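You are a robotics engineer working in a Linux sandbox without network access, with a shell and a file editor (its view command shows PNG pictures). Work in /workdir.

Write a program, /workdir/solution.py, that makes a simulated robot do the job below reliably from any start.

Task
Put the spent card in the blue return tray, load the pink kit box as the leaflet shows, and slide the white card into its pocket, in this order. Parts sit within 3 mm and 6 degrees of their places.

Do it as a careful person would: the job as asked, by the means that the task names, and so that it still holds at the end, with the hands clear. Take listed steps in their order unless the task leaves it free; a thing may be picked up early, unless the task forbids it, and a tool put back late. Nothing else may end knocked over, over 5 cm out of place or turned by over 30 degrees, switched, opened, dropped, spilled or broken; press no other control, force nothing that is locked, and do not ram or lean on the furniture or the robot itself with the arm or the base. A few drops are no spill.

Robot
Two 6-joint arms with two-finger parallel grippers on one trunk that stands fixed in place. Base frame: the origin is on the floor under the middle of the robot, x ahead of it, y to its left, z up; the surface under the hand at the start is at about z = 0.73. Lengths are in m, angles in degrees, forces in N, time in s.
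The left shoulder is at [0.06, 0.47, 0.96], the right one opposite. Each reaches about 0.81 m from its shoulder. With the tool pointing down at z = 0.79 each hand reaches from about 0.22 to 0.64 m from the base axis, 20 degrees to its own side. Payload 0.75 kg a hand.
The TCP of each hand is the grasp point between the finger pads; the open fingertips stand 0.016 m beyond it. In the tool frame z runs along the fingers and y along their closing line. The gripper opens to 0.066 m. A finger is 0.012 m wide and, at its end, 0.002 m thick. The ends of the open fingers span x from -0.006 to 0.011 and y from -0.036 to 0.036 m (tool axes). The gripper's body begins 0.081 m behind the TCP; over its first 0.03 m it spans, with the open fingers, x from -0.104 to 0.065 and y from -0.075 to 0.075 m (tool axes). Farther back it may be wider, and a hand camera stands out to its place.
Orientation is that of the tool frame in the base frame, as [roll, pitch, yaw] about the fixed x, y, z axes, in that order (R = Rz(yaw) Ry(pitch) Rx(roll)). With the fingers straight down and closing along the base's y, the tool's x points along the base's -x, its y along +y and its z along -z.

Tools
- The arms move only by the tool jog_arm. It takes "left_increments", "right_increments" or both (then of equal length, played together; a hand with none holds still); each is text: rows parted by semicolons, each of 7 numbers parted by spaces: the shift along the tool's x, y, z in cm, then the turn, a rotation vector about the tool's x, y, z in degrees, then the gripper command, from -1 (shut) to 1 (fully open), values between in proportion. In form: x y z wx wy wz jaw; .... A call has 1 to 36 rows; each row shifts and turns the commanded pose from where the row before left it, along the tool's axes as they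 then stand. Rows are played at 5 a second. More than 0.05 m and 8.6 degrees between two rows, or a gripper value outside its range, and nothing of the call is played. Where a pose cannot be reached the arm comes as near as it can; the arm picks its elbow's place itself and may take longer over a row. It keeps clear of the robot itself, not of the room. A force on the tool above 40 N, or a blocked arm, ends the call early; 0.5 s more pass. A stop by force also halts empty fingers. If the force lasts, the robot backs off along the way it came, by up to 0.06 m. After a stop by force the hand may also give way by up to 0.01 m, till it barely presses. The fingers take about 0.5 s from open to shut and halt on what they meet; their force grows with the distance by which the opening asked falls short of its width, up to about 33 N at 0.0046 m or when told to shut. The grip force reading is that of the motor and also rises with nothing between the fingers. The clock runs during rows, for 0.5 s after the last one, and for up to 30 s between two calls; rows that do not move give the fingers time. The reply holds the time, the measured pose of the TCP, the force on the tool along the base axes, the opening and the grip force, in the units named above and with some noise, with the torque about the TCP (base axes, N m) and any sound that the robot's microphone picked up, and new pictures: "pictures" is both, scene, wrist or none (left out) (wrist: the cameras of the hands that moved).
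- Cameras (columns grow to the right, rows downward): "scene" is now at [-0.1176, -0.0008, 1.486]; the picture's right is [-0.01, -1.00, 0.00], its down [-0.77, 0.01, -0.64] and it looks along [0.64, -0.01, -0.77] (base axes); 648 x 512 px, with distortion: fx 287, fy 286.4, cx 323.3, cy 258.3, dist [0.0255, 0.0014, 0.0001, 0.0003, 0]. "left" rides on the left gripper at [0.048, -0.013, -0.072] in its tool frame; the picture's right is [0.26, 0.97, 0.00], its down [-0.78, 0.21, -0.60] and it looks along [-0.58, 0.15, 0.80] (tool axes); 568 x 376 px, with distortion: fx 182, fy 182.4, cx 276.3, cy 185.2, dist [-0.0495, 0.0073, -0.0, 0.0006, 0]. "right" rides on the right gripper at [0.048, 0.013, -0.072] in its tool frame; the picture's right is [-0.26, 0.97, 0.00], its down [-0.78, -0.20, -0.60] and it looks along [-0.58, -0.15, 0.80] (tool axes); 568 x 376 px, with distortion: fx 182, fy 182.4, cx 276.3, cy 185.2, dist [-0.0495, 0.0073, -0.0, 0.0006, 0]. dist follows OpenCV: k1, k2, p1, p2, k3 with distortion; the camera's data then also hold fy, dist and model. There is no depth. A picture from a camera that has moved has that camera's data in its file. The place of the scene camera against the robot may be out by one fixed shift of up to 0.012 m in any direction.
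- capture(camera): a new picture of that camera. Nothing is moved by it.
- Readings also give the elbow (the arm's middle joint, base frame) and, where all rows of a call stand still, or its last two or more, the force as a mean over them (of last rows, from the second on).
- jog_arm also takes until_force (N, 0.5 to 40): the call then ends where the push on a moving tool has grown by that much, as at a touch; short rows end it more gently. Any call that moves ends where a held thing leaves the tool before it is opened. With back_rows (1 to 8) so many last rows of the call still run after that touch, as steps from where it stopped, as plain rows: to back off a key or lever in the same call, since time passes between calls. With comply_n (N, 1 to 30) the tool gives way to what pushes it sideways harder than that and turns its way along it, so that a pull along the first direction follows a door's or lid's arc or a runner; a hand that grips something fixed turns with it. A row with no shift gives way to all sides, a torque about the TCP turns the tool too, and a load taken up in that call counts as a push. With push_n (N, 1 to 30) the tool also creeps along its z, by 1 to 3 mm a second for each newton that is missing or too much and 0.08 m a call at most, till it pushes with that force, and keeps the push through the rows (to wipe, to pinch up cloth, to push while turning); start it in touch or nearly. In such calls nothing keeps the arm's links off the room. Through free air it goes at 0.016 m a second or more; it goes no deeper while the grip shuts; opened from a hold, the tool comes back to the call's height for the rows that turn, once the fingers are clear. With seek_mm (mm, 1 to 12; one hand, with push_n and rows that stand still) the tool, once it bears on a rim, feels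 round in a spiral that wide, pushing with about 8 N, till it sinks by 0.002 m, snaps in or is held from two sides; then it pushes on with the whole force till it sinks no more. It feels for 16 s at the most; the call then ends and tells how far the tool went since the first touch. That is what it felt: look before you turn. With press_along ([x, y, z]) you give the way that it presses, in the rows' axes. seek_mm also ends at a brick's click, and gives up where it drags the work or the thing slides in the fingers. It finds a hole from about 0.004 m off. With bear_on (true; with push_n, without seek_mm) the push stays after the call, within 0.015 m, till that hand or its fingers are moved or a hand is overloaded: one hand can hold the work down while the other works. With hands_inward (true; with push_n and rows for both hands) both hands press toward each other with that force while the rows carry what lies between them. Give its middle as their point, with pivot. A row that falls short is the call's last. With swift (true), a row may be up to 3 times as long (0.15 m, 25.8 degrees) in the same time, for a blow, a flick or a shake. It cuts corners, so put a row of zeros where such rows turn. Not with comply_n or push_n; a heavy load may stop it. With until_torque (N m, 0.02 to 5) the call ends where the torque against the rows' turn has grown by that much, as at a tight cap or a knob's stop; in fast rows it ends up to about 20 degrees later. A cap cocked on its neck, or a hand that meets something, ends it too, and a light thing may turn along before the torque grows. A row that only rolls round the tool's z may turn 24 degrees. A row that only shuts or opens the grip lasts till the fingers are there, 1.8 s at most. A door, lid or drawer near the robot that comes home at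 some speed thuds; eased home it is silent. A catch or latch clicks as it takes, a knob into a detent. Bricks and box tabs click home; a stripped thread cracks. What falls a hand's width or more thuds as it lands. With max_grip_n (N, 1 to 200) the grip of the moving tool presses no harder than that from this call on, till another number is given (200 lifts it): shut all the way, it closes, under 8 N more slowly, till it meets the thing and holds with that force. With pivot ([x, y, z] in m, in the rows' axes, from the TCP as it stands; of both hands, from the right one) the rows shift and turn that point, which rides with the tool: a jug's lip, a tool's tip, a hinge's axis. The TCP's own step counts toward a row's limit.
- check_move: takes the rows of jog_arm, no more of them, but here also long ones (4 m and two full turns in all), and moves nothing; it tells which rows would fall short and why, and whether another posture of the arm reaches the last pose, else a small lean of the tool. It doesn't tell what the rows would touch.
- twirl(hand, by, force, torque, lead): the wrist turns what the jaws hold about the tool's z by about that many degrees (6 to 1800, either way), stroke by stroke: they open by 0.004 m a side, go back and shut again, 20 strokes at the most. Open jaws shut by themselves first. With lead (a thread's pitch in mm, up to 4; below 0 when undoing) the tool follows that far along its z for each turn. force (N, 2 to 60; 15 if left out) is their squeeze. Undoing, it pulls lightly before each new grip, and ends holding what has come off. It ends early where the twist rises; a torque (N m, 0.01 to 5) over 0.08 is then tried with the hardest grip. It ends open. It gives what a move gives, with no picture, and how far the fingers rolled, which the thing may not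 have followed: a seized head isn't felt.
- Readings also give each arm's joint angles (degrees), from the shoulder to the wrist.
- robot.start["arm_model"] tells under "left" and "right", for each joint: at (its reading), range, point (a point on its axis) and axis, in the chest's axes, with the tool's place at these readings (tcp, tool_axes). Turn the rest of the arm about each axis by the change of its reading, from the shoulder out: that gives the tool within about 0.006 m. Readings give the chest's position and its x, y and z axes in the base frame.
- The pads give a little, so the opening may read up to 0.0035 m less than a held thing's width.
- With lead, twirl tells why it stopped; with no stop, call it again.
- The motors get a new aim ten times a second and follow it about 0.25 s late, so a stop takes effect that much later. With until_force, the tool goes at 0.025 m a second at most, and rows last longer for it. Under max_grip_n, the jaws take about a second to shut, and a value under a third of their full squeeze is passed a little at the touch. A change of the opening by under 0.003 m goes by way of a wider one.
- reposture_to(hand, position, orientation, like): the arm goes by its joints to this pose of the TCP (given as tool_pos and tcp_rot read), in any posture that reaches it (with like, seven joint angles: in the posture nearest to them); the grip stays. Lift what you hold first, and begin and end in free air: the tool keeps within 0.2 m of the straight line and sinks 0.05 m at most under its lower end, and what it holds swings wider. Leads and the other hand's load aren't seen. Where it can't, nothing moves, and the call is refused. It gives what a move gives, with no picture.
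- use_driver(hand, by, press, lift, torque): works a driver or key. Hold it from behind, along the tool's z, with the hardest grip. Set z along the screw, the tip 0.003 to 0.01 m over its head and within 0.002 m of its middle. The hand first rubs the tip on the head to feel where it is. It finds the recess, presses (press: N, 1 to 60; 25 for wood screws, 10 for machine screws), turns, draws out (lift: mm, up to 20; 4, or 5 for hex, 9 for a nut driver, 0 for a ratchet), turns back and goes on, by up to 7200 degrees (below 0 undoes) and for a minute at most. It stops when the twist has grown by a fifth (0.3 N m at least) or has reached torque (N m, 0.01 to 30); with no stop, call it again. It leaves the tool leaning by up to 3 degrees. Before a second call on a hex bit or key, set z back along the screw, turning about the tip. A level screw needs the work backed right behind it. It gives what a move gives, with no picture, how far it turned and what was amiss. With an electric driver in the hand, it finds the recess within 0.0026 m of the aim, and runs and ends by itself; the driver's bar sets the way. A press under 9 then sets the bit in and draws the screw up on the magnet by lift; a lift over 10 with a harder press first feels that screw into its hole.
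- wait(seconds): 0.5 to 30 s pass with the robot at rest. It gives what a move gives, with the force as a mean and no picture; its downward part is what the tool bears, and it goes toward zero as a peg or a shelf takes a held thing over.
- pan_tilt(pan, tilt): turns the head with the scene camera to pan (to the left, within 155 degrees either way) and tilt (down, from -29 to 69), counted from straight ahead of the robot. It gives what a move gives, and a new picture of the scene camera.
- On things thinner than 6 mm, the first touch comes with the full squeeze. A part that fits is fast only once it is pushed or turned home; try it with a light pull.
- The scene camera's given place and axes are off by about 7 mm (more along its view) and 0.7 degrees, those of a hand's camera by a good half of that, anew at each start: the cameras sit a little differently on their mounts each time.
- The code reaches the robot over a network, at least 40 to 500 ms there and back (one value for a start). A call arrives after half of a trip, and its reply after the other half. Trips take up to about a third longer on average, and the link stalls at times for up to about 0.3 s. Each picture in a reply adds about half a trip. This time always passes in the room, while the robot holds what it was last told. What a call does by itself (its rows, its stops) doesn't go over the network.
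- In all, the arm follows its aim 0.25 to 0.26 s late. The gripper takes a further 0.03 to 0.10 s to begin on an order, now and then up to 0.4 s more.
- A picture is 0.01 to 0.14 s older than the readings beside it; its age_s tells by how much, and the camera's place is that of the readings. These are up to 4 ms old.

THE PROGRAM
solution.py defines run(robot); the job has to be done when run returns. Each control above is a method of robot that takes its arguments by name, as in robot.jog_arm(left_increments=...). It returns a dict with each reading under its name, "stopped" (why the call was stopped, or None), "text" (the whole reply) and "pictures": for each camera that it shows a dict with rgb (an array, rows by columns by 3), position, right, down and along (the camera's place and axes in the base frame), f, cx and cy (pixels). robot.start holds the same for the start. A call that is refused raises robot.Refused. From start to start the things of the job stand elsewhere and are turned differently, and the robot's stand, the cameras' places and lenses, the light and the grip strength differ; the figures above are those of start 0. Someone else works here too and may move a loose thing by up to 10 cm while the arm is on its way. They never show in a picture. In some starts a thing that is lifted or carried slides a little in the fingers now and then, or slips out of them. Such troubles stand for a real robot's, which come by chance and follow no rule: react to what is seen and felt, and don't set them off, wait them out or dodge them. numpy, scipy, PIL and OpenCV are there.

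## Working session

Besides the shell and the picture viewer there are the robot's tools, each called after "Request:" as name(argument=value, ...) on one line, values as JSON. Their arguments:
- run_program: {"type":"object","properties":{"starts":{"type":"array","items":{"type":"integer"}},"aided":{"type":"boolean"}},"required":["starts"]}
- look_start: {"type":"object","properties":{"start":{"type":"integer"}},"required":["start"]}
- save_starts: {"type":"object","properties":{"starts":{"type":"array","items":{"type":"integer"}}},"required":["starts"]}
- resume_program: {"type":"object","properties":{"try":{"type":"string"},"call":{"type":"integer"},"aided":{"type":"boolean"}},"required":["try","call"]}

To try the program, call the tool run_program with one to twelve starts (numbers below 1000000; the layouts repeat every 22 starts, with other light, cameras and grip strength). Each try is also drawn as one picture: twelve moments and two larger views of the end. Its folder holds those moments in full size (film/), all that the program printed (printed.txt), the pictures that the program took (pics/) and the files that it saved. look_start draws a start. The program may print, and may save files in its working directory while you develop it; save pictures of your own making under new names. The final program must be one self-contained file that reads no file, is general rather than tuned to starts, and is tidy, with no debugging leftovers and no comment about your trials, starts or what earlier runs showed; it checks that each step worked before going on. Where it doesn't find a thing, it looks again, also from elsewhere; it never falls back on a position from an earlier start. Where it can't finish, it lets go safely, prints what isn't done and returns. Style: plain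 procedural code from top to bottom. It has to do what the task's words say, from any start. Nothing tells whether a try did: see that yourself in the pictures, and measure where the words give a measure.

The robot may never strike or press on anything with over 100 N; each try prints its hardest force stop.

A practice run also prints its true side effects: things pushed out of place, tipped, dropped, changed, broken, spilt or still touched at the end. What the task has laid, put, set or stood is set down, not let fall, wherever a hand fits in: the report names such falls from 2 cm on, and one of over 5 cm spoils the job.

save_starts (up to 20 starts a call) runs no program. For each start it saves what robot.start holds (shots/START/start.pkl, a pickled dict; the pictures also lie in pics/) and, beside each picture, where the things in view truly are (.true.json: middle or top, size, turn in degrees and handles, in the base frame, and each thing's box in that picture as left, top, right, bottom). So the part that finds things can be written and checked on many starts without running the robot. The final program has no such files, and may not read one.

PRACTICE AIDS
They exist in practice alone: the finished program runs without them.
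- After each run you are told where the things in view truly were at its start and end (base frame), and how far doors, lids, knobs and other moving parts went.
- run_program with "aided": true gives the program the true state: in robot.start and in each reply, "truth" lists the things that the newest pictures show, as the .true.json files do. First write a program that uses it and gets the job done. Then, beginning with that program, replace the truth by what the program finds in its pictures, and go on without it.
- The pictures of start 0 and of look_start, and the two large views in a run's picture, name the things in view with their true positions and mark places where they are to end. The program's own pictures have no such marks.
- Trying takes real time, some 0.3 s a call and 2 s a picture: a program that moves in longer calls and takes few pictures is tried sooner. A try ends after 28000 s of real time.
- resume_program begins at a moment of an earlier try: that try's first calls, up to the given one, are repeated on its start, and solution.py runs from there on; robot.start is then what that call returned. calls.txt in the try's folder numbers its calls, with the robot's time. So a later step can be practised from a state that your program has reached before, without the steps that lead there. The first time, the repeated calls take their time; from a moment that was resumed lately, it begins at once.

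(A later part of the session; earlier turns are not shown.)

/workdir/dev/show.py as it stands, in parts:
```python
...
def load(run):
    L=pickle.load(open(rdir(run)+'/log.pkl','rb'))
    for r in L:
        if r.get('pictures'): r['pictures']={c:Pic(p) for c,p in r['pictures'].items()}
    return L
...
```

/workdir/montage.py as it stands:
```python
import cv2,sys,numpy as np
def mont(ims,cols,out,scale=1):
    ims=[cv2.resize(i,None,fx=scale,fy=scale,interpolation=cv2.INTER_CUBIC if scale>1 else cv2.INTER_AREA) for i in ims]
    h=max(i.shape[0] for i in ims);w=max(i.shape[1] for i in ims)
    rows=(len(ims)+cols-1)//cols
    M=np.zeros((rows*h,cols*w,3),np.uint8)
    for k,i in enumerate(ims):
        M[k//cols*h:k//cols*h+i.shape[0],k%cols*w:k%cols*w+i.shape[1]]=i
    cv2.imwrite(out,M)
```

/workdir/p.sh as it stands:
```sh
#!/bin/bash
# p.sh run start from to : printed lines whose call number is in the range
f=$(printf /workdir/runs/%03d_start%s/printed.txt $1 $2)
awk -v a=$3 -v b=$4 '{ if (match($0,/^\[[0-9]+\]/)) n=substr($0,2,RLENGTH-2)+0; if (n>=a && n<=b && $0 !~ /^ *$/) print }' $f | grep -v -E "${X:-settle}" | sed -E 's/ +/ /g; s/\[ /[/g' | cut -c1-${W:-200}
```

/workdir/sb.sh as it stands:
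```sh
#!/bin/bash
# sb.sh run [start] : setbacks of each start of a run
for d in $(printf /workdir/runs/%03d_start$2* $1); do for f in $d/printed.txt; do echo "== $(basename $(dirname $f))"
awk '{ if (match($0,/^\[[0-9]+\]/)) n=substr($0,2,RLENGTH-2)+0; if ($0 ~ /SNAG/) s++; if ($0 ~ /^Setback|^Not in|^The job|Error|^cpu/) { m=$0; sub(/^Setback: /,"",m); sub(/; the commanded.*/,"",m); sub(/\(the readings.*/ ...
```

View /workdir/runs/018_start45/film.png

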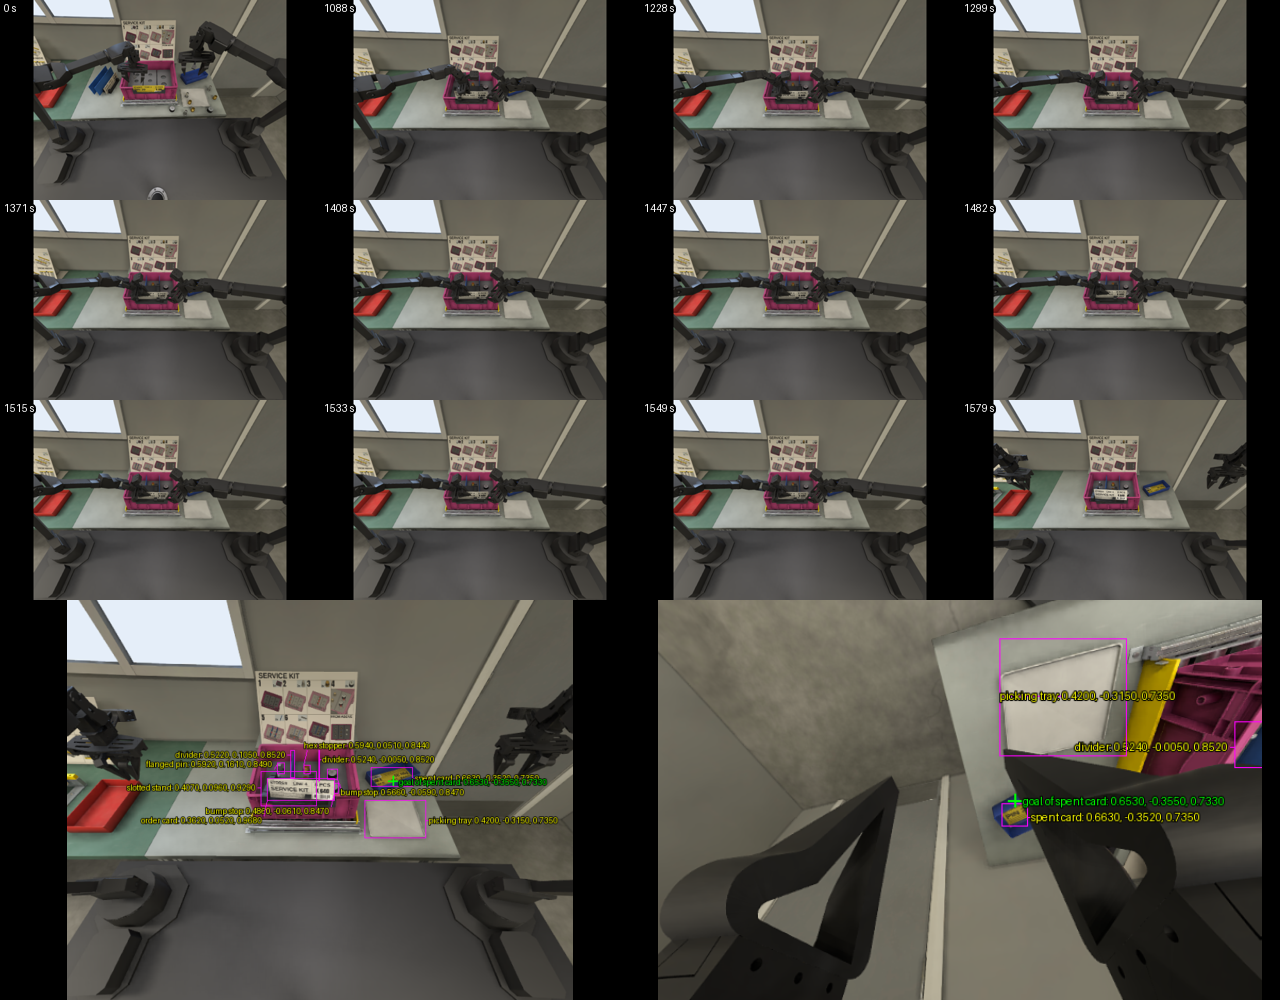

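```bash
cd /workdir; ./sb.sh 18; cat dev/show.py | head -40
```

```text
== 018_start44
300 (3 snags) the stopper is not seated. | 371 (4 snags) the right arm stopped in row 12 (right hand): the arm was blocked (hand on something outside) | 445 (6 snags) the stopper does not go in. | 517 (6 snags) the stopper does not go in. | 610 (6 snags) the stopper does not go in. | 613 the stopper does not show in the right hand. | 706 (6 snags) the stopper does not go in. | 806 (4 snags) the right arm does not reach. | 819 Not in place: stopper, stopper, bump stop, bump stop, divider, divider, white card. | 819 cpu 99.109818054 wall 2744.9571652412415 calls 823 pics 232 | 
== 018_start45
297 (6 snags) the stopper does not go in. | 356 (6 snags) the stopper does not go in. | 695 (10 snags) the white card does not go in. | 795 (6 snags) the white card does not go in. | 894 (6 snags) the white card does not go in. | 994 (6 snags) the white card does not go in. | 1095 (6 snags) the white card does not go in. | 1197 (6 snags) the white card does not go in. | 1291 (6 snags) the white card does not go in. | 1295 Not in place: white card. | 1295 cpu 171.77183155199998 wall 3408.2546417713165 calls 1302 pics 534 | 
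== 018_start47
241 the stopper is not seated. | 306 the stopper slid to the edge of the fingers. | 530 (1 snags) The job is done. | 530 cpu 96.75420529 wall 1615.0238049030304 calls 533 pics 231 | 
== 018_start49
71 the spent card does not show in the right hand. | 74 the spent card does not show in the right hand. | 74 the spent card is lost. | 74 the spent card is lost. | 74 the spent card is lost. | 74 the spent card is lost. | 74 the spent card is lost. | 74 the spent card is lost. | 74 Not in place: spent card, pin, pin, pin, stopper, stopper, stopper, bump stop, bump stop, divider, divider, wh | 74 cpu 20.119367596 wall 236.67992973327637 calls 76 pics 37 | 
== 018_start50
157 (1 snags) the right arm stopped in row 1 (right hand): the held thing left the tool | 288 (6 snags) the stopper does not go in. | 330 the stopper is not where it was. | 373 the right arm stopped in row 14 (right hand): the held thing left the tool | 442 a stopper is nowhere to be seen. | 512 a stopper is nowhere to be seen. | 582 a stopper is nowhere to be seen. | 652 a stopper is nowhere to be seen. | 722 a stopper is nowhere to be seen. | 788 a stopper is nowhere to be seen. | 792 Not in place: stopper, bump stop, bump stop, divider, divider, white card. | 792 cpu 3411.807484033 wall 6158.773348808289 calls 794 pics 345 | 
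== 018_start53
270 the stopper does not show in the right hand. | 272 the stopper does not show in the right hand. | 318 (6 snags) the stopper does not go in. | 373 (6 snags) the stopper does not go in. | 444 (3 snags) the right arm stopped in row 8 (right hand): the held thing left the tool | 502 the bump stop slid to the edge of the fingers. | 526 the bump stop slid to the edge of the fingers. | 540 the right hand missed the bump stop. | 563 the bump stop slid to the edge of the fingers. | 614 the bump stop is not where it was. | 853 (3 snags) The job is done. | 853 cpu 267.978739274 wall 2467.6756553649902 calls 856 pics 331 | 
== 018_start57
386 the divider is not seated. | 397 the right arm finds no clear way. | 400 the right arm finds no clear way. | 403 the right arm finds no clear way. | 406 the right arm finds no clear way. | 409 the right arm finds no clear way. | 412 the right arm finds no clear way. | 439 Not in place: divider, divider, white card. | 439 cpu 77.287807148 wall 1209.9499402046204 calls 444 pics 194 | 
== 018_start60
505 The job is done. | 505 cpu 85.02033141499999 wall 1371.2754833698273 calls 508 pics 209 | 
== 018_start62
259 (1 snags) the right arm stopped in row 4 (right hand): the held thing left the tool | 301 the stopper is not where it was. | 420 (6 snags) the stopper does not go in. | 618 (3 snags) the divider is not seated. | 629 the left arm finds no clear way. | 632 the left arm finds no clear way. | 635 the left arm finds no clear way. | 638 the left arm finds no clear way. | 641 the left arm finds no clear way. | 644 the left arm finds no clear way. | 667 Not in place: divider, white card. | 667 cpu 169.13866795700002 wall 2130.179948091507 calls 671 pics 264 | 
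== 018_start63
165 (6 snags) the pin does not go in. | 170 the left arm does not reach. | 219 (6 snags) the pin does not go in. | 224 the left arm does not reach. | 282 (6 snags) the pin does not go in. | 331 (6 snags) the pin does not go in. | 501 (4 snags) the right arm does not reach. | 629 the right arm does not reach. | 702 the right arm does not reach. | 773 Not in place: stopper, stopper, stopper, bump stop, bump stop, divider, divider, white card. | 773 cpu 109.859988617 wall 1919.5657930374146 calls 777 pics 265 | 
import sys,pickle,cv2,glob,numpy as np
sys.path.insert(0,'/workdir')
from montage import mont
def rdir(run):
    a=str(run).split('.')
    return sorted(glob.glob(f'/workdir/runs/{int(a[0]):03d}_*'+(f'start{a[1]}' if len(a)>1 else '')))[0]
class Pic(dict):
    def __getitem__(s,k):
        v=dict.__getitem__(s,k)
        return cv2.imdecode(v,1) if k=='rgb' and v.ndim<3 else v
def load(run):
    L=pickle.load(open(rdir(run)+'/log.pkl','rb'))
    for r in L:
        if r.get('pictures'): r['pictures']={c:Pic(p) for c,p in r['pictures'].items()}
    return L
if __name__=='__main__':
    L=load(sys.argv[1]); cols=int(sys.argv[2]); sc=float(sys.argv[3]); ims=[]
    for a in sys.argv[4:]:
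        i=int(a.rstrip('lrs')); c={'l':'left','r':'right','s':'scene'}.get(a[-1]) or list(L[i]['pictures'])[0]
        im=L[i]['pictures'][c]['rgb'][:,:,::-1].copy()
        cv2.putText(im,a,(3,15),0,0.5,(0,0,255),1); ims.append(im)
    mont(ims,cols,'/workdir/tmp/a.png',sc)
```

```bash
cd /workdir; ./p.sh 18 45 565 615; grep -n "" runs/018_start45/calls.txt | sed -n 585,600p | cut -c1-150
```

```text
[569] stage 2 [1.61 -2.56 1.25 1.6 -0.62 2.62] [9.9, -8.1, 1.6] el 54 lag [-0.74 -0.35 0.53 0.76]
[572] locate divider (1.8 53.0 161.0 | yaw -179.5 lean 0.5) moved [-0.17 0.44 0.12 0.25 -0.17 0.07] 157 0.92 0.84 (138, 0.97) w 2.2
[573] stage 3 [-0.63 -0.16 -4.03 -0.63 0.24 -5.4 ] [-0.2, 0.8, 0.4] el 61 lag [-0.37 -0.3 0.53 0.77]
[576] locate divider (-0.7 54.6 110.7 | yaw -179.6 lean 0.4) moved [0.11 0.55 1.46 0.18 -0.1 0.31] 146 0.92 0.86 (102, 1.0) w 2.2
[578] stage 4 [3.57 -0.55 1.16 3.56 0.32 2.91] [1.2, 0.0, 2.4] el 64 lag [-0.25 -0.47 0.44 0.72]
[581] locate divider (3.5 54.9 94.0 | yaw -179.7 lean 0.5) moved [0.1 -0.02 -0.08 -0.2 0.11 0.1 ] 58 0.79 0.81 (124, 0.98) w 2.2
[582] stage 5 [-0.77 0.52 0.55 -0.77 1.52 -0.29] [2.5, -2.0, 2.1] el 66 lag [-0.26 -0.47 0.42 0.71]
[585] locate divider (-2.2 56.4 73.1 | yaw -180.0 lean 1.1) moved [1.38 -0.37 -2. 0.04 -0.9 -0.2 ] 66 1.00 0.87 (136, 0.98) w 2.2
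[589] locate divider (-1.1 55.8 74.6 | yaw -179.9 lean 0.2) moved [1.11 -0.84 0.59 0.15 -0.15 0.06] 109 0.90 0.94 (162, 0.63) 
[589] truth [([0, -53, 74], -90.0, 0), ([-1, 57, 74], -90.0, 0)]
[589] PLAN white card (34.8 339.4 10.2 | yaw 165.0 lean 0.8) -0.2 left take [0. 0. 59.] (37.9 339.6 77.2 | yaw 165.0 lean 179.2) -> goal (-152.0 0.0 140.0 | yaw 90.0 lean 3.0)
[592] locate white card (33.0 345.2 9.8 | yaw 166.5 lean 1.5) moved [3.16 -5.11 -0.29 -2.32 -0.02 1.51] 47 0.60 0.80 ('nobox', 0) 
[594] locate white card (33.2 347.9 9.6 | yaw 166.4 lean 3.4) moved [0.49 -2.68 -0.26 -1.94 -0.03 -0.09] 94 0.60 0.76 ('nobox', 0) 
[599] locate white card (35.5 343.6 47.9 | yaw 166.7 lean 3.2) moved [-7.5 2.33 -2.15 1.58 -1.61 -0.03] 91 0.87 0.65 ('nobox', 0) w 0.2
[599] PLAN white card (35.5 343.6 47.9 | yaw 166.7 lean 3.2) -0.1 left carry [8.71 -0.65 60.34] (-155.2 5.9 208.3 | yaw 89.7 lean 175.1) -> goal (-152.0 0.0 140.0 | yaw 90.0 lean 3.0)
[605] locate white card (-154.8 -6.0 210.6 | yaw 89.8 lean 2.1) moved [-4.47 0.3 1.18 1.03 1.91 -0.33] 194 0.89 0.75 (99, 0.96) w 0.2
[607] stage 0 [-0.94 -0.86 1.88 -2.74 -0.85 2.82] [0.4, -4.1, 5.6] el 63 lag [0.45 0.3 0.22 0.49]
[610] locate white card (-159.1 -0.3 200.8 | yaw 89.2 lean 4.0) moved [0.9 -0.9 0.19 -0.79 -0.53 -0.21] 172 0.87 0.80 (110, 0.96) w 0.1
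[613] stage 1 [0.13 -1.83 5.37 -1. -1.8 8.71] [2.4, -5.3, 17.8] el 64 lag [0.13 0.26 0.28 0.6 ]
585:585 898.7 s capture
586:586 900.9 s jog_arm
587:587 903.3 s jog_arm
588:588 903.5 s capture
589:589 903.7 s capture
590:590 909.6 s jog_arm
591:591 915.0 s jog_arm
592:592 915.1 s capture
593:593 916.6 s jog_arm
594:594 916.8 s capture
595:595 918.8 s jog_arm
596:596 920.5 s jog_arm
597:597 922.7 s jog_arm
598:598 922.9 s capture
599:599 923.1 s capture
600:600 929.5 s jog_arm
```

```bash
cd /workdir; export OPENBLAS_NUM_THREADS=1; python3 dev/show.py 18.45 3 0.9 592l 594l 598l 599s 603r 604s; python3 - <<'E'
import sys; sys.path.insert(0,'dev')
from off import *
L=load('18.45')
for i in range(589,602):
    r=L[i]
    tr={t['name']:t for t in r.get('truth',[]) if t['name'] in('slotted stand','order card')}
    print(i,r['call'],r['tag'][:40],r.get('left_tool_pos'),r.get('left_contact_force'),[(k[:5],t.get('centre'),t.get('yaw'),t.get('tilt')) for k,t in tr.items()])
print([t for t in L[0]['truth'] if t['name']=='slotted stand'])
E
```

```text
589 capture hand_view<look<put<advance<attempt<achie None None [('order', [0.562, 0.391, 0.775], -15.0, 1), ('slott', [0.575, 0.44, 0.745], -105.0, 0)]
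590 jog_arm play<follow<travel<go_home<take<advance< [0.4936, 0.1064, 0.9393] [-0.2, 0.1, -2.5] [('order', [0.562, 0.391, 0.775], -15.0, 1), ('slott', [0.575, 0.44, 0.745], -105.0, 0)]
591 jog_arm play<follow<travel<close_in<take<advance [0.557, 0.3901, 0.8479] [-1.4, -0.3, 2.5] [('order', [0.562, 0.391, 0.775], -15.0, 1), ('slott', [0.575, 0.44, 0.745], -105.0, 0)]
592 capture hand_view<look<close_in<take<advance<att None None [('order', [0.562, 0.391, 0.775], -15.0, 1), ('slott', [0.575, 0.44, 0.745], -105.0, 0)]
593 jog_arm play<follow<glide<close_in<take<advance< [0.5556, 0.3917, 0.8368] [2.0, -0.3, 3.1] [('order', [0.562, 0.391, 0.775], -15.0, 1), ('slott', [0.575, 0.44, 0.745], -105.0, 0)]
594 capture hand_view<look<close_in<take<advance<att None None [('order', [0.562, 0.391, 0.775], -15.0, 1), ('slott', [0.575, 0.44, 0.745], -105.0, 0)]
595 jog_arm play<follow<glide<close_in<take<advance< [0.5545, 0.3938, 0.8069] [2.4, -0.4, 2.1] [('order', [0.562, 0.391, 0.775], -15.0, 1), ('slott', [0.575, 0.44, 0.745], -105.0, 0)]
596 jog_arm play<grip<take<advance<attempt<achieve [0.5541, 0.3921, 0.8065] [1.4, -0.3, 5.8] [('order', [0.562, 0.39, 0.775], -15.0, 3), ('slott', [0.575, 0.44, 0.745], -105.0, 0)]
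597 jog_arm play<follow<glide<rise<take<advance<atte [0.5507, 0.392, 0.847] [-0.5, 0.7, -8.8] [('order', [0.558, 0.391, 0.815], -14.0, 2), ('slott', [0.57, 0.44, 0.782], -104.0, 2)]
598 capture hand_view<look<check_hold<take<advance<a None None [('order', [0.558, 0.391, 0.815], -14.0, 2), ('slott', [0.57, 0.44, 0.782], -104.0, 2)]
599 capture head_view<look<check_hold<take<advance<a None None [('order', [0.559, 0.391, 0.815], -14.0, 2), ('slott', [0.571, 0.44, 0.782], -104.0, 2)]
600 jog_arm play<follow<travel<hover<put<advance<att [0.3603, 0.0547, 1.0088] [-0.2, 2.5, -3.8] [('order', [0.366, 0.047, 0.976], -90.0, 2), ('slott', [0.417, 0.046, 0.942], 180.0, 3)]
601 jog_arm play<follow<travel<look_at<put<advance<a [0.3604, 0.0542, 1.0083] [-1.3, 2.6, -4.0] [('order', [0.366, 0.047, 0.976], -90.0, 2), ('slott', [0.417, 0.046, 0.94], 180.0, 3)]
[]Traceback (most recent call last):
  File "/workdir/dev/show.py", line 20, in <module>
    im=L[i]['pictures'][c]['rgb'][:,:,::-1].copy()
       ~~~~~~~~~~~~~~~~^^^
KeyError: 'right'
```

View /workdir/tmp/a.png

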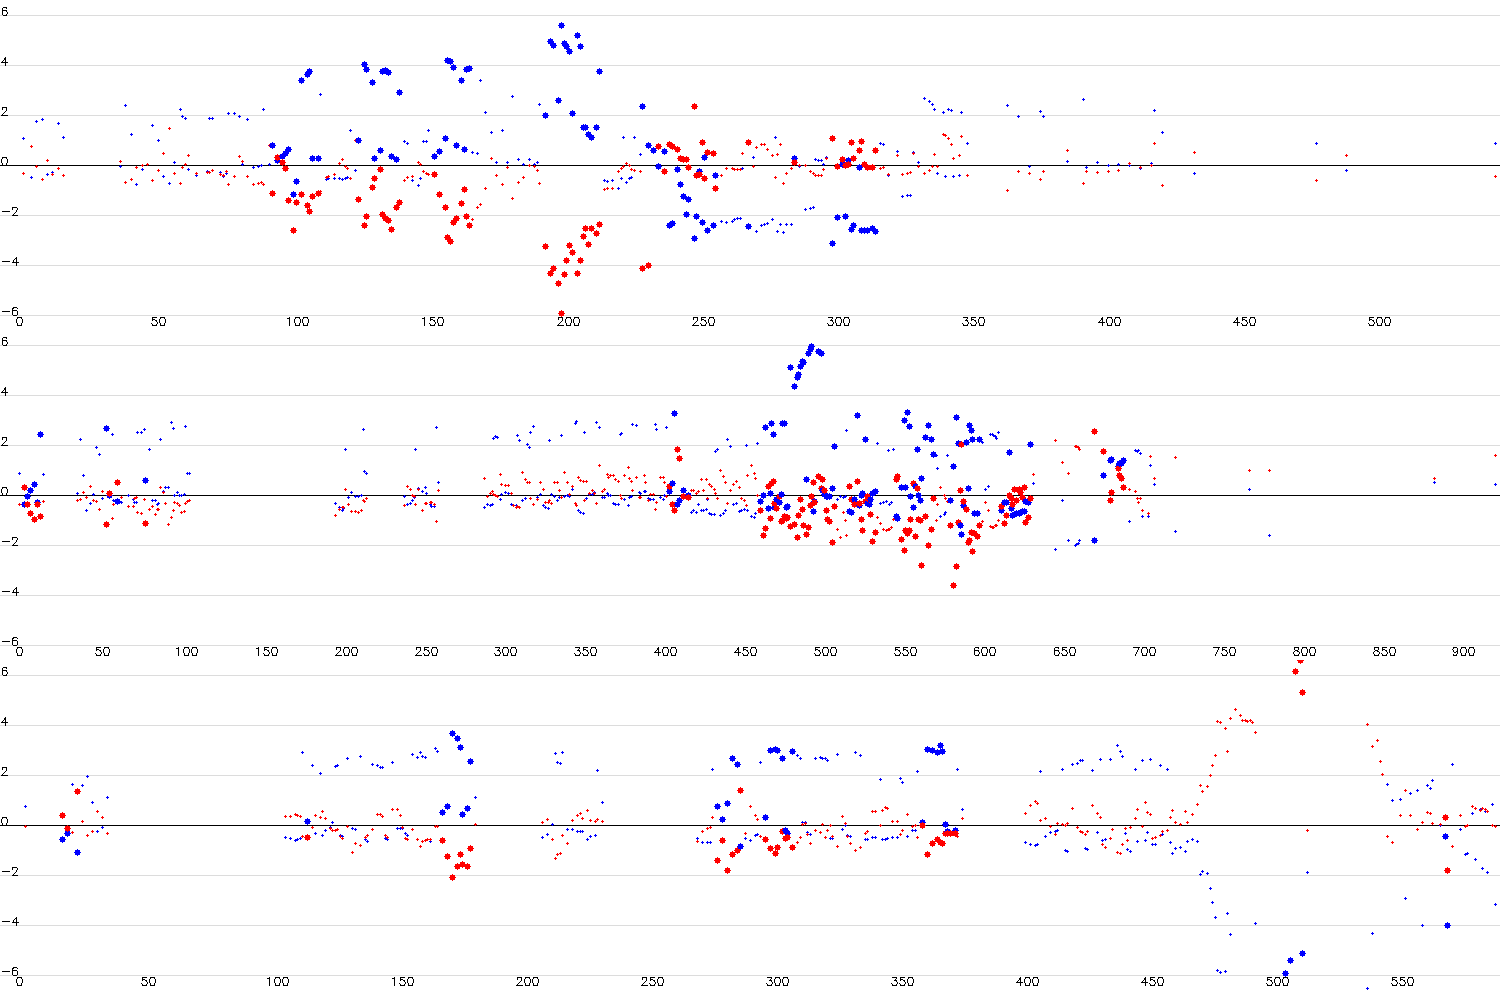

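```bash
cd /workdir; export OPENBLAS_NUM_THREADS=1; cat dev/drops.py; python3 dev/drops.py 18 | cut -c1-220; cat dev/slides2.py; python3 dev/slides2.py 18 | cut -c1-200 | head -70
```

```text
import sys,glob,pickle,os,numpy as np
lo=int(sys.argv[1])
for d in sorted(glob.glob('/workdir/runs/*')):
    if int(os.path.basename(d)[:3])<lo or not os.path.exists(d+'/log.pkl'): continue
    try: L=pickle.load(open(d+'/log.pkl','rb'))
    except Exception as e: continue
    ev=[]; n=0; prev=None
    for i,r in enumerate(L):
        held=[t for t in r.get('things',[]) if t['at']=='hand']
        k=(held[0]['kind'],held[0]['hand']) if held else None
        if k and k!=prev: n+=1
        prev=k
        txt=r.get('text','')
        if 'left the tool' in txt or 'thud' in txt: ev.append('%d %s %s%s'%(i,k,r['tag'][12:26],' thud'*('thud' in txt)))
    print(os.path.basename(d),'carries',n,ev)
018_start44 carries 14 []
018_start45 carries 14 []
018_start47 carries 17 []
018_start49 carries 1 ["69 ('spent card', 'right') glide<rise<tak thud"]
018_start50 carries 11 ["158 ('pin', 'right') glide<settle<l", "374 ('stopper', 'right') travel<hover<p thud", '375 None d<follow<trave thud']
018_start53 carries 22 ["445 ('bump stop', 'right') travel<hover<p"]
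018_start57 carries 14 []
018_start60 carries 15 []
018_start62 carries 18 ["261 ('stopper', 'right') glide<rise<tak"]
018_start63 carries 21 []
019_start45 carries 0 []
import sys; sys.path.insert(0,'/workdir/dev')
from off import *
import os
lo=int(sys.argv[1])
for d in sorted(glob.glob('/workdir/runs/*')):
    if int(os.path.basename(d)[:3])<lo or not os.path.exists(d+'/log.pkl'): continue
    L=pickle.load(open(d+'/log.pkl','rb')); prev=None; n=0
    for i,r in enumerate(L):
        held=[t for t in r.get('things',[]) if t['at']=='hand']
        if not held: prev=None; continue
        t=held[0]
        if prev is not None and prev['hand']==t['hand'] and prev['kind']==t['kind']:
            c=apply(inverse(prev['pose']),PAD); dlt=apply(t['pose'],c)-PAD
            if np.linalg.norm(dlt)>0.0045:
                j=max(k for k in range(i) if L[k]['call']=='jog_arm'); h=t['hand']; R=read_pose(L[j],h)[:3,:3]
                if L[j]['tag'].count('lower') and 'pin' in t['kind'] and 0: pass
                print(os.path.basename(d)[:3]+'.'+d.split('start')[1],i,t['kind'][:7],L[j]['tag'][12:24],'tool',(dlt*1e3).round(0),'world',(R@dlt*1e3).round(0),'rot',(untwist(t['pose']@inverse(prev['pose']))[3:]/DEG).round(0),'w',round(L[j][h+'_grip_width']*1e3,1))
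        prev=t
018.44 68 spent c glide<rise<t tool [5. 0. 2.] world [-0. -5. -2.] rot [ 0.  0. -1.] w 0.0
018.44 99 pin travel<hover tool [-3. -1.  5.] world [-2.  2. -5.] rot [-1.  3.  0.] w 19.0
018.44 144 pin glide<rise<t tool [-3. -1.  4.] world [ 3. -2. -4.] rot [-0.  2. -0.] w 18.6
018.44 542 stopper glide<rise<t tool [-3. -3.  2.] world [3. 4. 0.] rot [ 0. -0. -1.] w 26.3
018.44 638 stopper glide<rise<t tool [-3. -4.  2.] world [-3. -4. -1.] rot [ 0. -1. -1.] w 26.6
018.45 241 stopper glide<rise<t tool [-4. -0.  2.] world [ 4. -3.  0.] rot [-1.  1.  1.] w 22.6
018.45 303 stopper travel<hover tool [-4. -0.  5.] world [ 4.  4. -2.] rot [ 0. -2. -1.] w 22.6
018.45 323 stopper glide<descen tool [ 3.  1. -4.] world [-4. -3.  2.] rot [-1.  1.  1.] w 22.6
018.45 330 stopper glide<descen tool [-3. -1.  4.] world [ 4.  3. -1.] rot [ 0. -2. -1.] w 22.6
018.45 550 divider glide<rise<t tool [-14.  -0.   4.] world [14. -3.  0.] rot [0. 0. 0.] w 2.2
018.45 600 white c glide<rise<t tool [-9. -1.  2.] world [ 9. -2. -2.] rot [2. 2. 0.] w 0.2
018.45 899 white c tempt<take_s tool [-3.  1.  3.] world [ 1. -4.  0.] rot [-3. -1.  1.] w 0.1
018.45 905 white c travel<look_ tool [ 4. -0. -2.] world [-0.  5. -1.] rot [ 1. -1. -0.] w 0.2
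018.47 72 spent c travel<hover tool [ 0.  1. -6.] world [-4. -1.  5.] rot [-0.  1. -1.] w 0.2
018.47 163 pin travel<hover tool [ 3. -0. -4.] world [-4.  2.  3.] rot [ 1.  7. -1.] w 18.7
018.47 297 stopper glide<rise<t tool [-6.  0.  9.] world [-3.  9. -6.] rot [-0. 33. -1.] w 22.4
018.50 68 spent c glide<rise<t tool [ 6. -1.  3.] world [ 0. -6. -3.] rot [-0.  0. -0.] w 0.1
018.50 95 pin glide<rise<t tool [ 3. -0. -6.] world [ 2. -6.  3.] rot [-0.  4.  0.] w 17.5
018.50 158 pin glide<descen tool [6. 0. 1.] world [-1. -4. -4.] rot [-1.  0.  1.] w 0.1
018.50 250 stopper glide<descen tool [-4. -1.  4.] world [ 5.  4. -1.] rot [-0.  8.  1.] w 26.3
018.53 98 pin glide<rise<t tool [-4. -2.  4.] world [ 5. -1. -4.] rot [-0.  2.  0.] w 19.3
018.53 517 bump st glide<rise<t tool [ 5. -2.  1.] world [-3.  5.  2.] rot [-0. -1. -1.] w 40.8
018.53 554 bump st glide<rise<t tool [ 6. -2.  2.] world [-4.  5.  0.] rot [-0.  1. -1.] w 40.7
018.53 578 bump st glide<rise<t tool [ 4. -3. -2.] world [-3.  2.  3.] rot [-0. -1. -1.] w 38.6
018.53 700 divider glide<descen tool [-8.  1. 11.] world [13. -0.  0.] rot [ 0.  0. -0.] w 2.1
018.53 751 divider glide<rise<t tool [-5. -0. -1.] world [4. 1. 2.] rot [-0.  1. -0.] w 2.3
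018.53 757 divider travel<look_ tool [-17.  -1.   4.] world [17. -2.  0.] rot [-1. -1.  0.] w 2.3
018.53 806 white c travel<look_ tool [-8.  0. -4.] world [-0. -8.  4.] rot [1. 1. 0.] w 0.0
018.57 100 pin glide<rise<t tool [-4.  3.  5.] world [ 6. -3. -2.] rot [-0.  2.  0.] w 19.0
018.57 104 pin glide<descen tool [ 4. -2. -6.] world [-7.  1.  3.] rot [ 1.  1. -1.] w 19.0
018.57 128 pin glide<descen tool [-4.  0.  4.] world [ 1.  4. -4.] rot [ 0. -2. -0.] w 18.8
018.60 68 spent c glide<rise<t tool [-8. -0.  3.] world [ 0.  9. -1.] rot [-0.  1. -0.] w 0.0
018.60 126 pin travel<hover tool [-6. -1.  6.] world [ 4. -6. -3.] rot [-0.  3. -0.] w 18.9
018.60 427 divider travel<look_ tool [-7. -0.  1.] world [ 7. -1.  1.] rot [-0. -2.  1.] w 1.8
018.62 70 spent c glide<rise<t tool [-9. -0.  1.] world [1. 9. 1.] rot [-0.  1. -1.] w 0.1
018.62 74 spent c travel<hover tool [5. 1. 3.] world [ 1. -3. -5.] rot [ 0. -1. -1.] w 0.1
018.62 287 stopper travel<hover tool [ 4. -0. 20.] world [  9.  -3. -17.] rot [ -0. -10.  -0.] w 22.8
018.62 377 stopper glide<descen tool [ 3. -0. -4.] world [-2.  4.  3.] rot [0. 4. 0.] w 26.3
018.62 382 stopper glide<descen tool [-4.  1.  4.] world [ 3. -4. -2.] rot [ 0. -2.  0.] w 26.3
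018.62 391 stopper glide<descen tool [ 4.  0. -5.] world [-2.  5.  3.] rot [ 0.  2. -0.] w 26.3
018.62 393 stopper glide<descen tool [-5.  0.  6.] world [ 3. -6. -3.] rot [ 1. -1. -1.] w 26.3
018.62 399 stopper glide<descen tool [-4.  1.  4.] world [ 2. -5. -2.] rot [-0. -3.  1.] w 26.6
018.62 538 divider travel<look_ tool [-4. -0. -5.] world [-1.  0.  6.] rot [ 0.  1. -0.] w 2.0
018.62 586 divider travel<look_ tool [-10.  -0.   5.] world [11.  0.  2.] rot [-1.  2. -1.] w 2.0
018.62 654 divider travel<look_ tool [-1.  1. -7.] world [-3.  1.  6.] rot [-2. -5.  1.] w 2.0
018.63 68 spent c glide<rise<t tool [-15.  -0.   0.] world [ 0. 15.  2.] rot [-1. -4. -0.] w 0.0
018.63 72 spent c travel<hover tool [-4.  1.  6.] world [ 3.  3. -5.] rot [-1. -0. -1.] w 0.0
018.63 75 spent c glide<lay_ca tool [11.  2. -3.] world [ -5. -10.   1.] rot [-1. -2. -1.] w 0.0
018.63 93 pin glide<rise<t tool [-4. -1.  5.] world [ 4. -0. -5.] rot [-0.  3.  0.] w 19.1
018.63 411 pin travel<hover tool [ 0. -1.  5.] world [ 4.  1. -3.] rot [-0.  2.  1.] w 18.5
```

```bash
cd /workdir; export OPENBLAS_NUM_THREADS=1; ./p.sh 18 49 55 76; python3 - <<'E'
import sys; sys.path.insert(0,'dev')
from off import *
L=load('18.49')
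for i in range(60,74):
    r=L[i]
    tr={t['name']:t for t in r.get('truth',[]) if t['name'] in('spent card',)}
    print(i,r['call'],r['tag'][:40],r.get('t'),r.get('right_tool_pos'),r.get('right_contact_force'),r.get('right_grip_width'),r.get('right_finger_force'),[(k[:5],t.get('centre'),t.get('yaw'),t.get('tilt')) for k,t in tr.items()], r.get('stopped'))
print(L[69]['text'][:600])
print(L[69]['args'])
E
python3 dev/show.py 18.49 3 0.9 63r 65r 70r 71s
```

```text
[58] part? bump stop 0.55 (-28.7 -331.2 2.0 | yaw 0.0 lean 0.0) 0.70 (-25.1 -328.5 0.8 | yaw -0.0 lean 0.0)
[58] part? pin 0.52 (-218.8 -401.2 2.0 | yaw 0.0 lean 0.0) 0.69 (-218.3 -402.4 -0.1 | yaw 0.0 lean 0.0)
[58] part? pin 0.51 (-228.8 -188.7 2.0 | yaw 0.0 lean 0.0) 0.76 (-226.9 -188.3 1.0 | yaw -0.0 lean 0.0)
[58] part? bump stop 0.51 (-56.3 -526.2 2.0 | yaw 0.0 lean 0.0) 0.66 (-54.3 -529.3 -1.3 | yaw 0.0 lean 0.0)
[58] part? stopper 0.47 (51.3 -248.7 2.0 | yaw 0.0 lean 0.0) 0.65 (52.4 -247.4 0.5 | yaw -4.1 lean 0.0)
[58] part? pin 0.47 (-231.2 -268.8 2.0 | yaw 0.0 lean 0.0) 0.62 (-229.1 -269.3 0.6 | yaw 0.0 lean 0.0)
[58] part? stopper 0.44 (-148.8 -306.2 2.0 | yaw 0.0 lean 0.0) 0.77 (-151.1 -304.8 5.1 | yaw 18.6 lean 0.0)
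[58] part? stopper 0.42 (-231.2 51.3 2.0 | yaw 0.0 lean 0.0) 0.63 (-229.3 52.0 1.5 | yaw 17.1 lean 0.0)
[58] spent card (-152.0 0.0 140.0 | yaw 90.0 lean 0.0)
[58] divider (-108.8 368.6 8.0 | yaw -152.4 lean 0.2)
[58] divider (-132.1 413.3 7.9 | yaw -152.3 lean 0.1)
[58] white card (-85.6 323.0 7.8 | yaw -152.2 lean 1.5)
[58] stand (-108.8 368.6 0.0 | yaw -152.4 lean 0.2)
[58] tray (112.5 -407.1 -3.9 | yaw 92.3 lean 0.1)
[58] bump stop (-25.1 -328.5 0.8 | yaw -0.0 lean 0.0)
[58] pin (-218.3 -402.4 -0.1 | yaw 0.0 lean 0.0)
[58] pin (-226.9 -188.3 1.0 | yaw -0.0 lean 0.0)
[58] bump stop (-54.3 -529.3 -1.3 | yaw 0.0 lean 0.0)
[58] stopper (52.4 -247.4 0.5 | yaw -4.1 lean 0.0)
[58] pin (-229.1 -269.3 0.6 | yaw 0.0 lean 0.0)
[58] stopper (-151.1 -304.8 5.1 | yaw 18.6 lean 0.0)
[58] stopper (-229.3 52.0 1.5 | yaw 17.1 lean 0.0)
[58] PLAN spent card (-152.0 0.0 140.0 | yaw 90.0 lean 0.0) -5.6 right take [-95. 0. 59.] (-152.0 -93.1 207.3 | yaw -90.0 lean 172.0) -> goal (150.4 -405.6 -1.0 | yaw -87.7 lean 29.9)
[60] locate spent card (-155.7 5.3 140.0 | yaw 88.0 lean 0.7) moved [5.25 3.66 -0.04 -0.74 0.01 -2.02] 85 0.70 0.94 (331, 0.91) 
[62] locate spent card (-156.1 5.9 140.8 | yaw 87.9 lean 0.3) moved [0.68 0.46 0.88 0.41 0.03 -0.03] 176 0.73 0.82 (292, 0.87) 
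[71] locate spent card (-145.6 -13.2 185.4 | yaw 86.4 lean 5.7) moved [-17.87 -6.46 -6.92 -1.88 3.94 -1.66] 114 0.53 0.31 (349, 1.0) w 0.2
[71] locate spent card (-150.4 16.5 136.9 | yaw 88.5 lean 10.8) moved [12.03 0.58 -55.02 -0.45 10.12 0.54] 110 0.39 0.35 (349, 1.0) w 0.2
Setback: the spent card does not show in the right hand.
[71] SETBACK 147.1
[71] truth [([-485, 16, -587], -70.0, 111)]
[74] locate spent card (-149.8 -4.7 189.4 | yaw 88.2 lean 3.5) moved [-9.77 -1.97 -3.13 -0.85 2.02 -0.04] 125 0.47 0.26 (349, 0.99) w 0.2
[74] locate spent card (-153.6 -78.9 148.2 | yaw 88.3 lean 37.7) moved [-83.76 0.9 -44.81 -1.02 36.99 1.45] 119 0.37 0.38 (349, 0.99) w 0.2
Setback: the spent card does not show in the right hand.
Setback: the spent card is lost.
[74] SETBACK 149.1
[74] truth [([-488, 16, -590], -71.0, 111)]
Setback: the spent card is lost.
[74] SETBACK 149.1
[74] truth [([-488, 16, -590], -71.0, 111)]
Setback: the spent card is lost.
[74] SETBACK 149.1
[74] truth [([-488, 16, -590], -71.0, 111)]
Setback: the spent card is lost.
[74] SETBACK 149.1
[74] truth [([-488, 16, -590], -71.0, 111)]
Setback: the spent card is lost.
[74] SETBACK 149.1
[74] truth [([-488, 16, -590], -71.0, 111)]
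Setback: the spent card is lost.
[74] SETBACK 149.1
[74] truth [([-488, 16, -590], -71.0, 111)]
Not in place: spent card, pin, pin, pin, stopper, stopper, stopper, bump stop, bump stop, divider, divider, white card.
cpu 20.119367596 wall 236.67992973327637 calls 76 pics 37
60 capture hand_view<look<close_in<take<advance<att None None None None None [('spent', [0.418, 0.05, 0.907], -90.0, 2)] None
61 jog_arm play<follow<glide<close_in<take<advance< 135.0 [0.41, -0.0421, 0.9624] [10.7, 12.1, 2.1] 0.0191 0.1 [('spent', [0.418, 0.05, 0.907], -90.0, 2)] None
62 capture hand_view<look<close_in<take<advance<att None None None None None [('spent', [0.418, 0.05, 0.907], -90.0, 2)] None
63 jog_arm play<follow<glide<close_in<take<advance< 137.1 [0.412, -0.041, 0.9585] [-2.9, -4.3, 23.1] 0.0178 0.1 [('spent', [0.418, 0.051, 0.907], -90.0, 3)] None
64 jog_arm play<follow<glide<settle<close_in<take<a 138.6 [0.4123, -0.0404, 0.9584] [-1.6, -3.1, 28.6] 0.0174 0.0 [('spent', [0.417, 0.052, 0.907], -90.0, 3)] None
65 jog_arm play<follow<glide<settle<close_in<take<a 140.1 [0.412, -0.0404, 0.9585] [-12.4, -13.8, 17.3] 0.0181 0.0 [('spent', [0.417, 0.052, 0.907], -90.0, 4)] None
66 jog_arm play<follow<glide<settle<close_in<take<a 141.5 [0.4121, -0.0403, 0.9585] [-10.9, -12.2, 17.3] 0.018 0.0 [('spent', [0.417, 0.052, 0.907], -90.0, 4)] None
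67 jog_arm play<follow<glide<settle<close_in<take<a 142.9 [0.4122, -0.0403, 0.9585] [-13.2, -14.9, 18.3] 0.0177 0.0 [('spent', [0.417, 0.052, 0.907], -90.0, 4)] None
68 jog_arm play<grip<take<advance<attempt<achieve 144.6 [0.4163, -0.0407, 0.9588] [-3.2, -4.7, 22.6] 0.0002 19.4 [('spent', [0.416, 0.052, 0.907], -90.0, 0)] None
69 jog_arm play<follow<glide<rise<take<advance<atte 147.1 [0.4142, -0.0412, 1.0104] [-10.5, -11.4, -6.7] 0.0002 16.0 [('spent', [0.32, 0.05, 0.77], -75.0, 67)] None
70 capture hand_view<look<check_hold<take<advance<a None None None None None [('spent', [0.217, 0.042, 0.729], -41.0, 65)] None
71 capture head_view<look<check_hold<take<advance<a None None None None None [('spent', [0.085, 0.066, 0.252], -70.0, 111)] None
72 jog_arm play<grip<attempt<take_stock<achieve 149.1 [0.4143, -0.0409, 1.0106] [-8.3, -10.7, -3.7] 0.0002 16.1 [('spent', [0.082, 0.066, 0.25], -71.0, 111)] None
73 capture hand_view<look<check_hold<attempt<take_s None None None None None [('spent', [0.082, 0.066, 0.25], -71.0, 111)] None
t: 147.1
left_tool_pos: [0.3282, 0.4914, 1.0809]
left_tcp_rot: [-179.0, 0.3, 179.3]
left_contact_force: [0.5, 0.2, -0.1]
left_moment: [0.0, -0.01, -0.01]
left_grip_width: 0.066
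left_finger_force: 0.0
left_joint angles: [-5.3, -17.1, 0.0, 104.0, 1.0, 92.9, -6.0]
left_elbow: [0.0284, 0.4675, 1.2655]
right_tool_pos: [0.4142, -0.0412, 1.0104]
right_tcp_rot: [-178.9, 8.0, -86.2]
right_contact_force: [-10.5, -11.4, -6.7]
right_moment: [0.07, -0.15, -0.03]
right_grip_width: 0.0002
right_finger_force: 16.0
right_joint angles: [48.7, 40.2, 0.0, 38.8, 4.9, 94.6, -44.3]
right_elbow: [0.2178, -0.2888, 1.1
{'right_increments': '-0.51803 -0.29818 -1.61346 0.77733 -0.82876 -0.49257 -1.00000; -0.11926 -0.01468 -0.79991 0.03344 -0.05103 -0.01664 -1.00000; -0.30507 -0.00201 -2.42285 1.20046 -1.23722 -0.16173 -1.00000; -0.10852 -0.01396 -0.74187 -0.00290 -0.00477 -0.01426 -1.00000; -0.10667 -0.01400 -0.74119 -0.00019 -0.00214 -0.01539 -1.00000; -0.10450 -0.01407 -0.74042 0.00292 0.00084 -0.01636 -1.00000; -0.10189 -0.01415 -0.73952 0.00656 0.00429 -0.01713 -1.00000; -0.09868 -0.01423 -0.73846 0.01095 0.00838 -0.01762 -1.00000; 0.00000 0.00000 0.00000 0.00000 0.00000 0.00000 -1.00000'}Traceback (most recent call last):
  File "/workdir/dev/show.py", line 20, in <module>
    im=L[i]['pictures'][c]['rgb'][:,:,::-1].copy()
       ~~~~~~~~~~~~~~~~^^^
KeyError: 'right'
```

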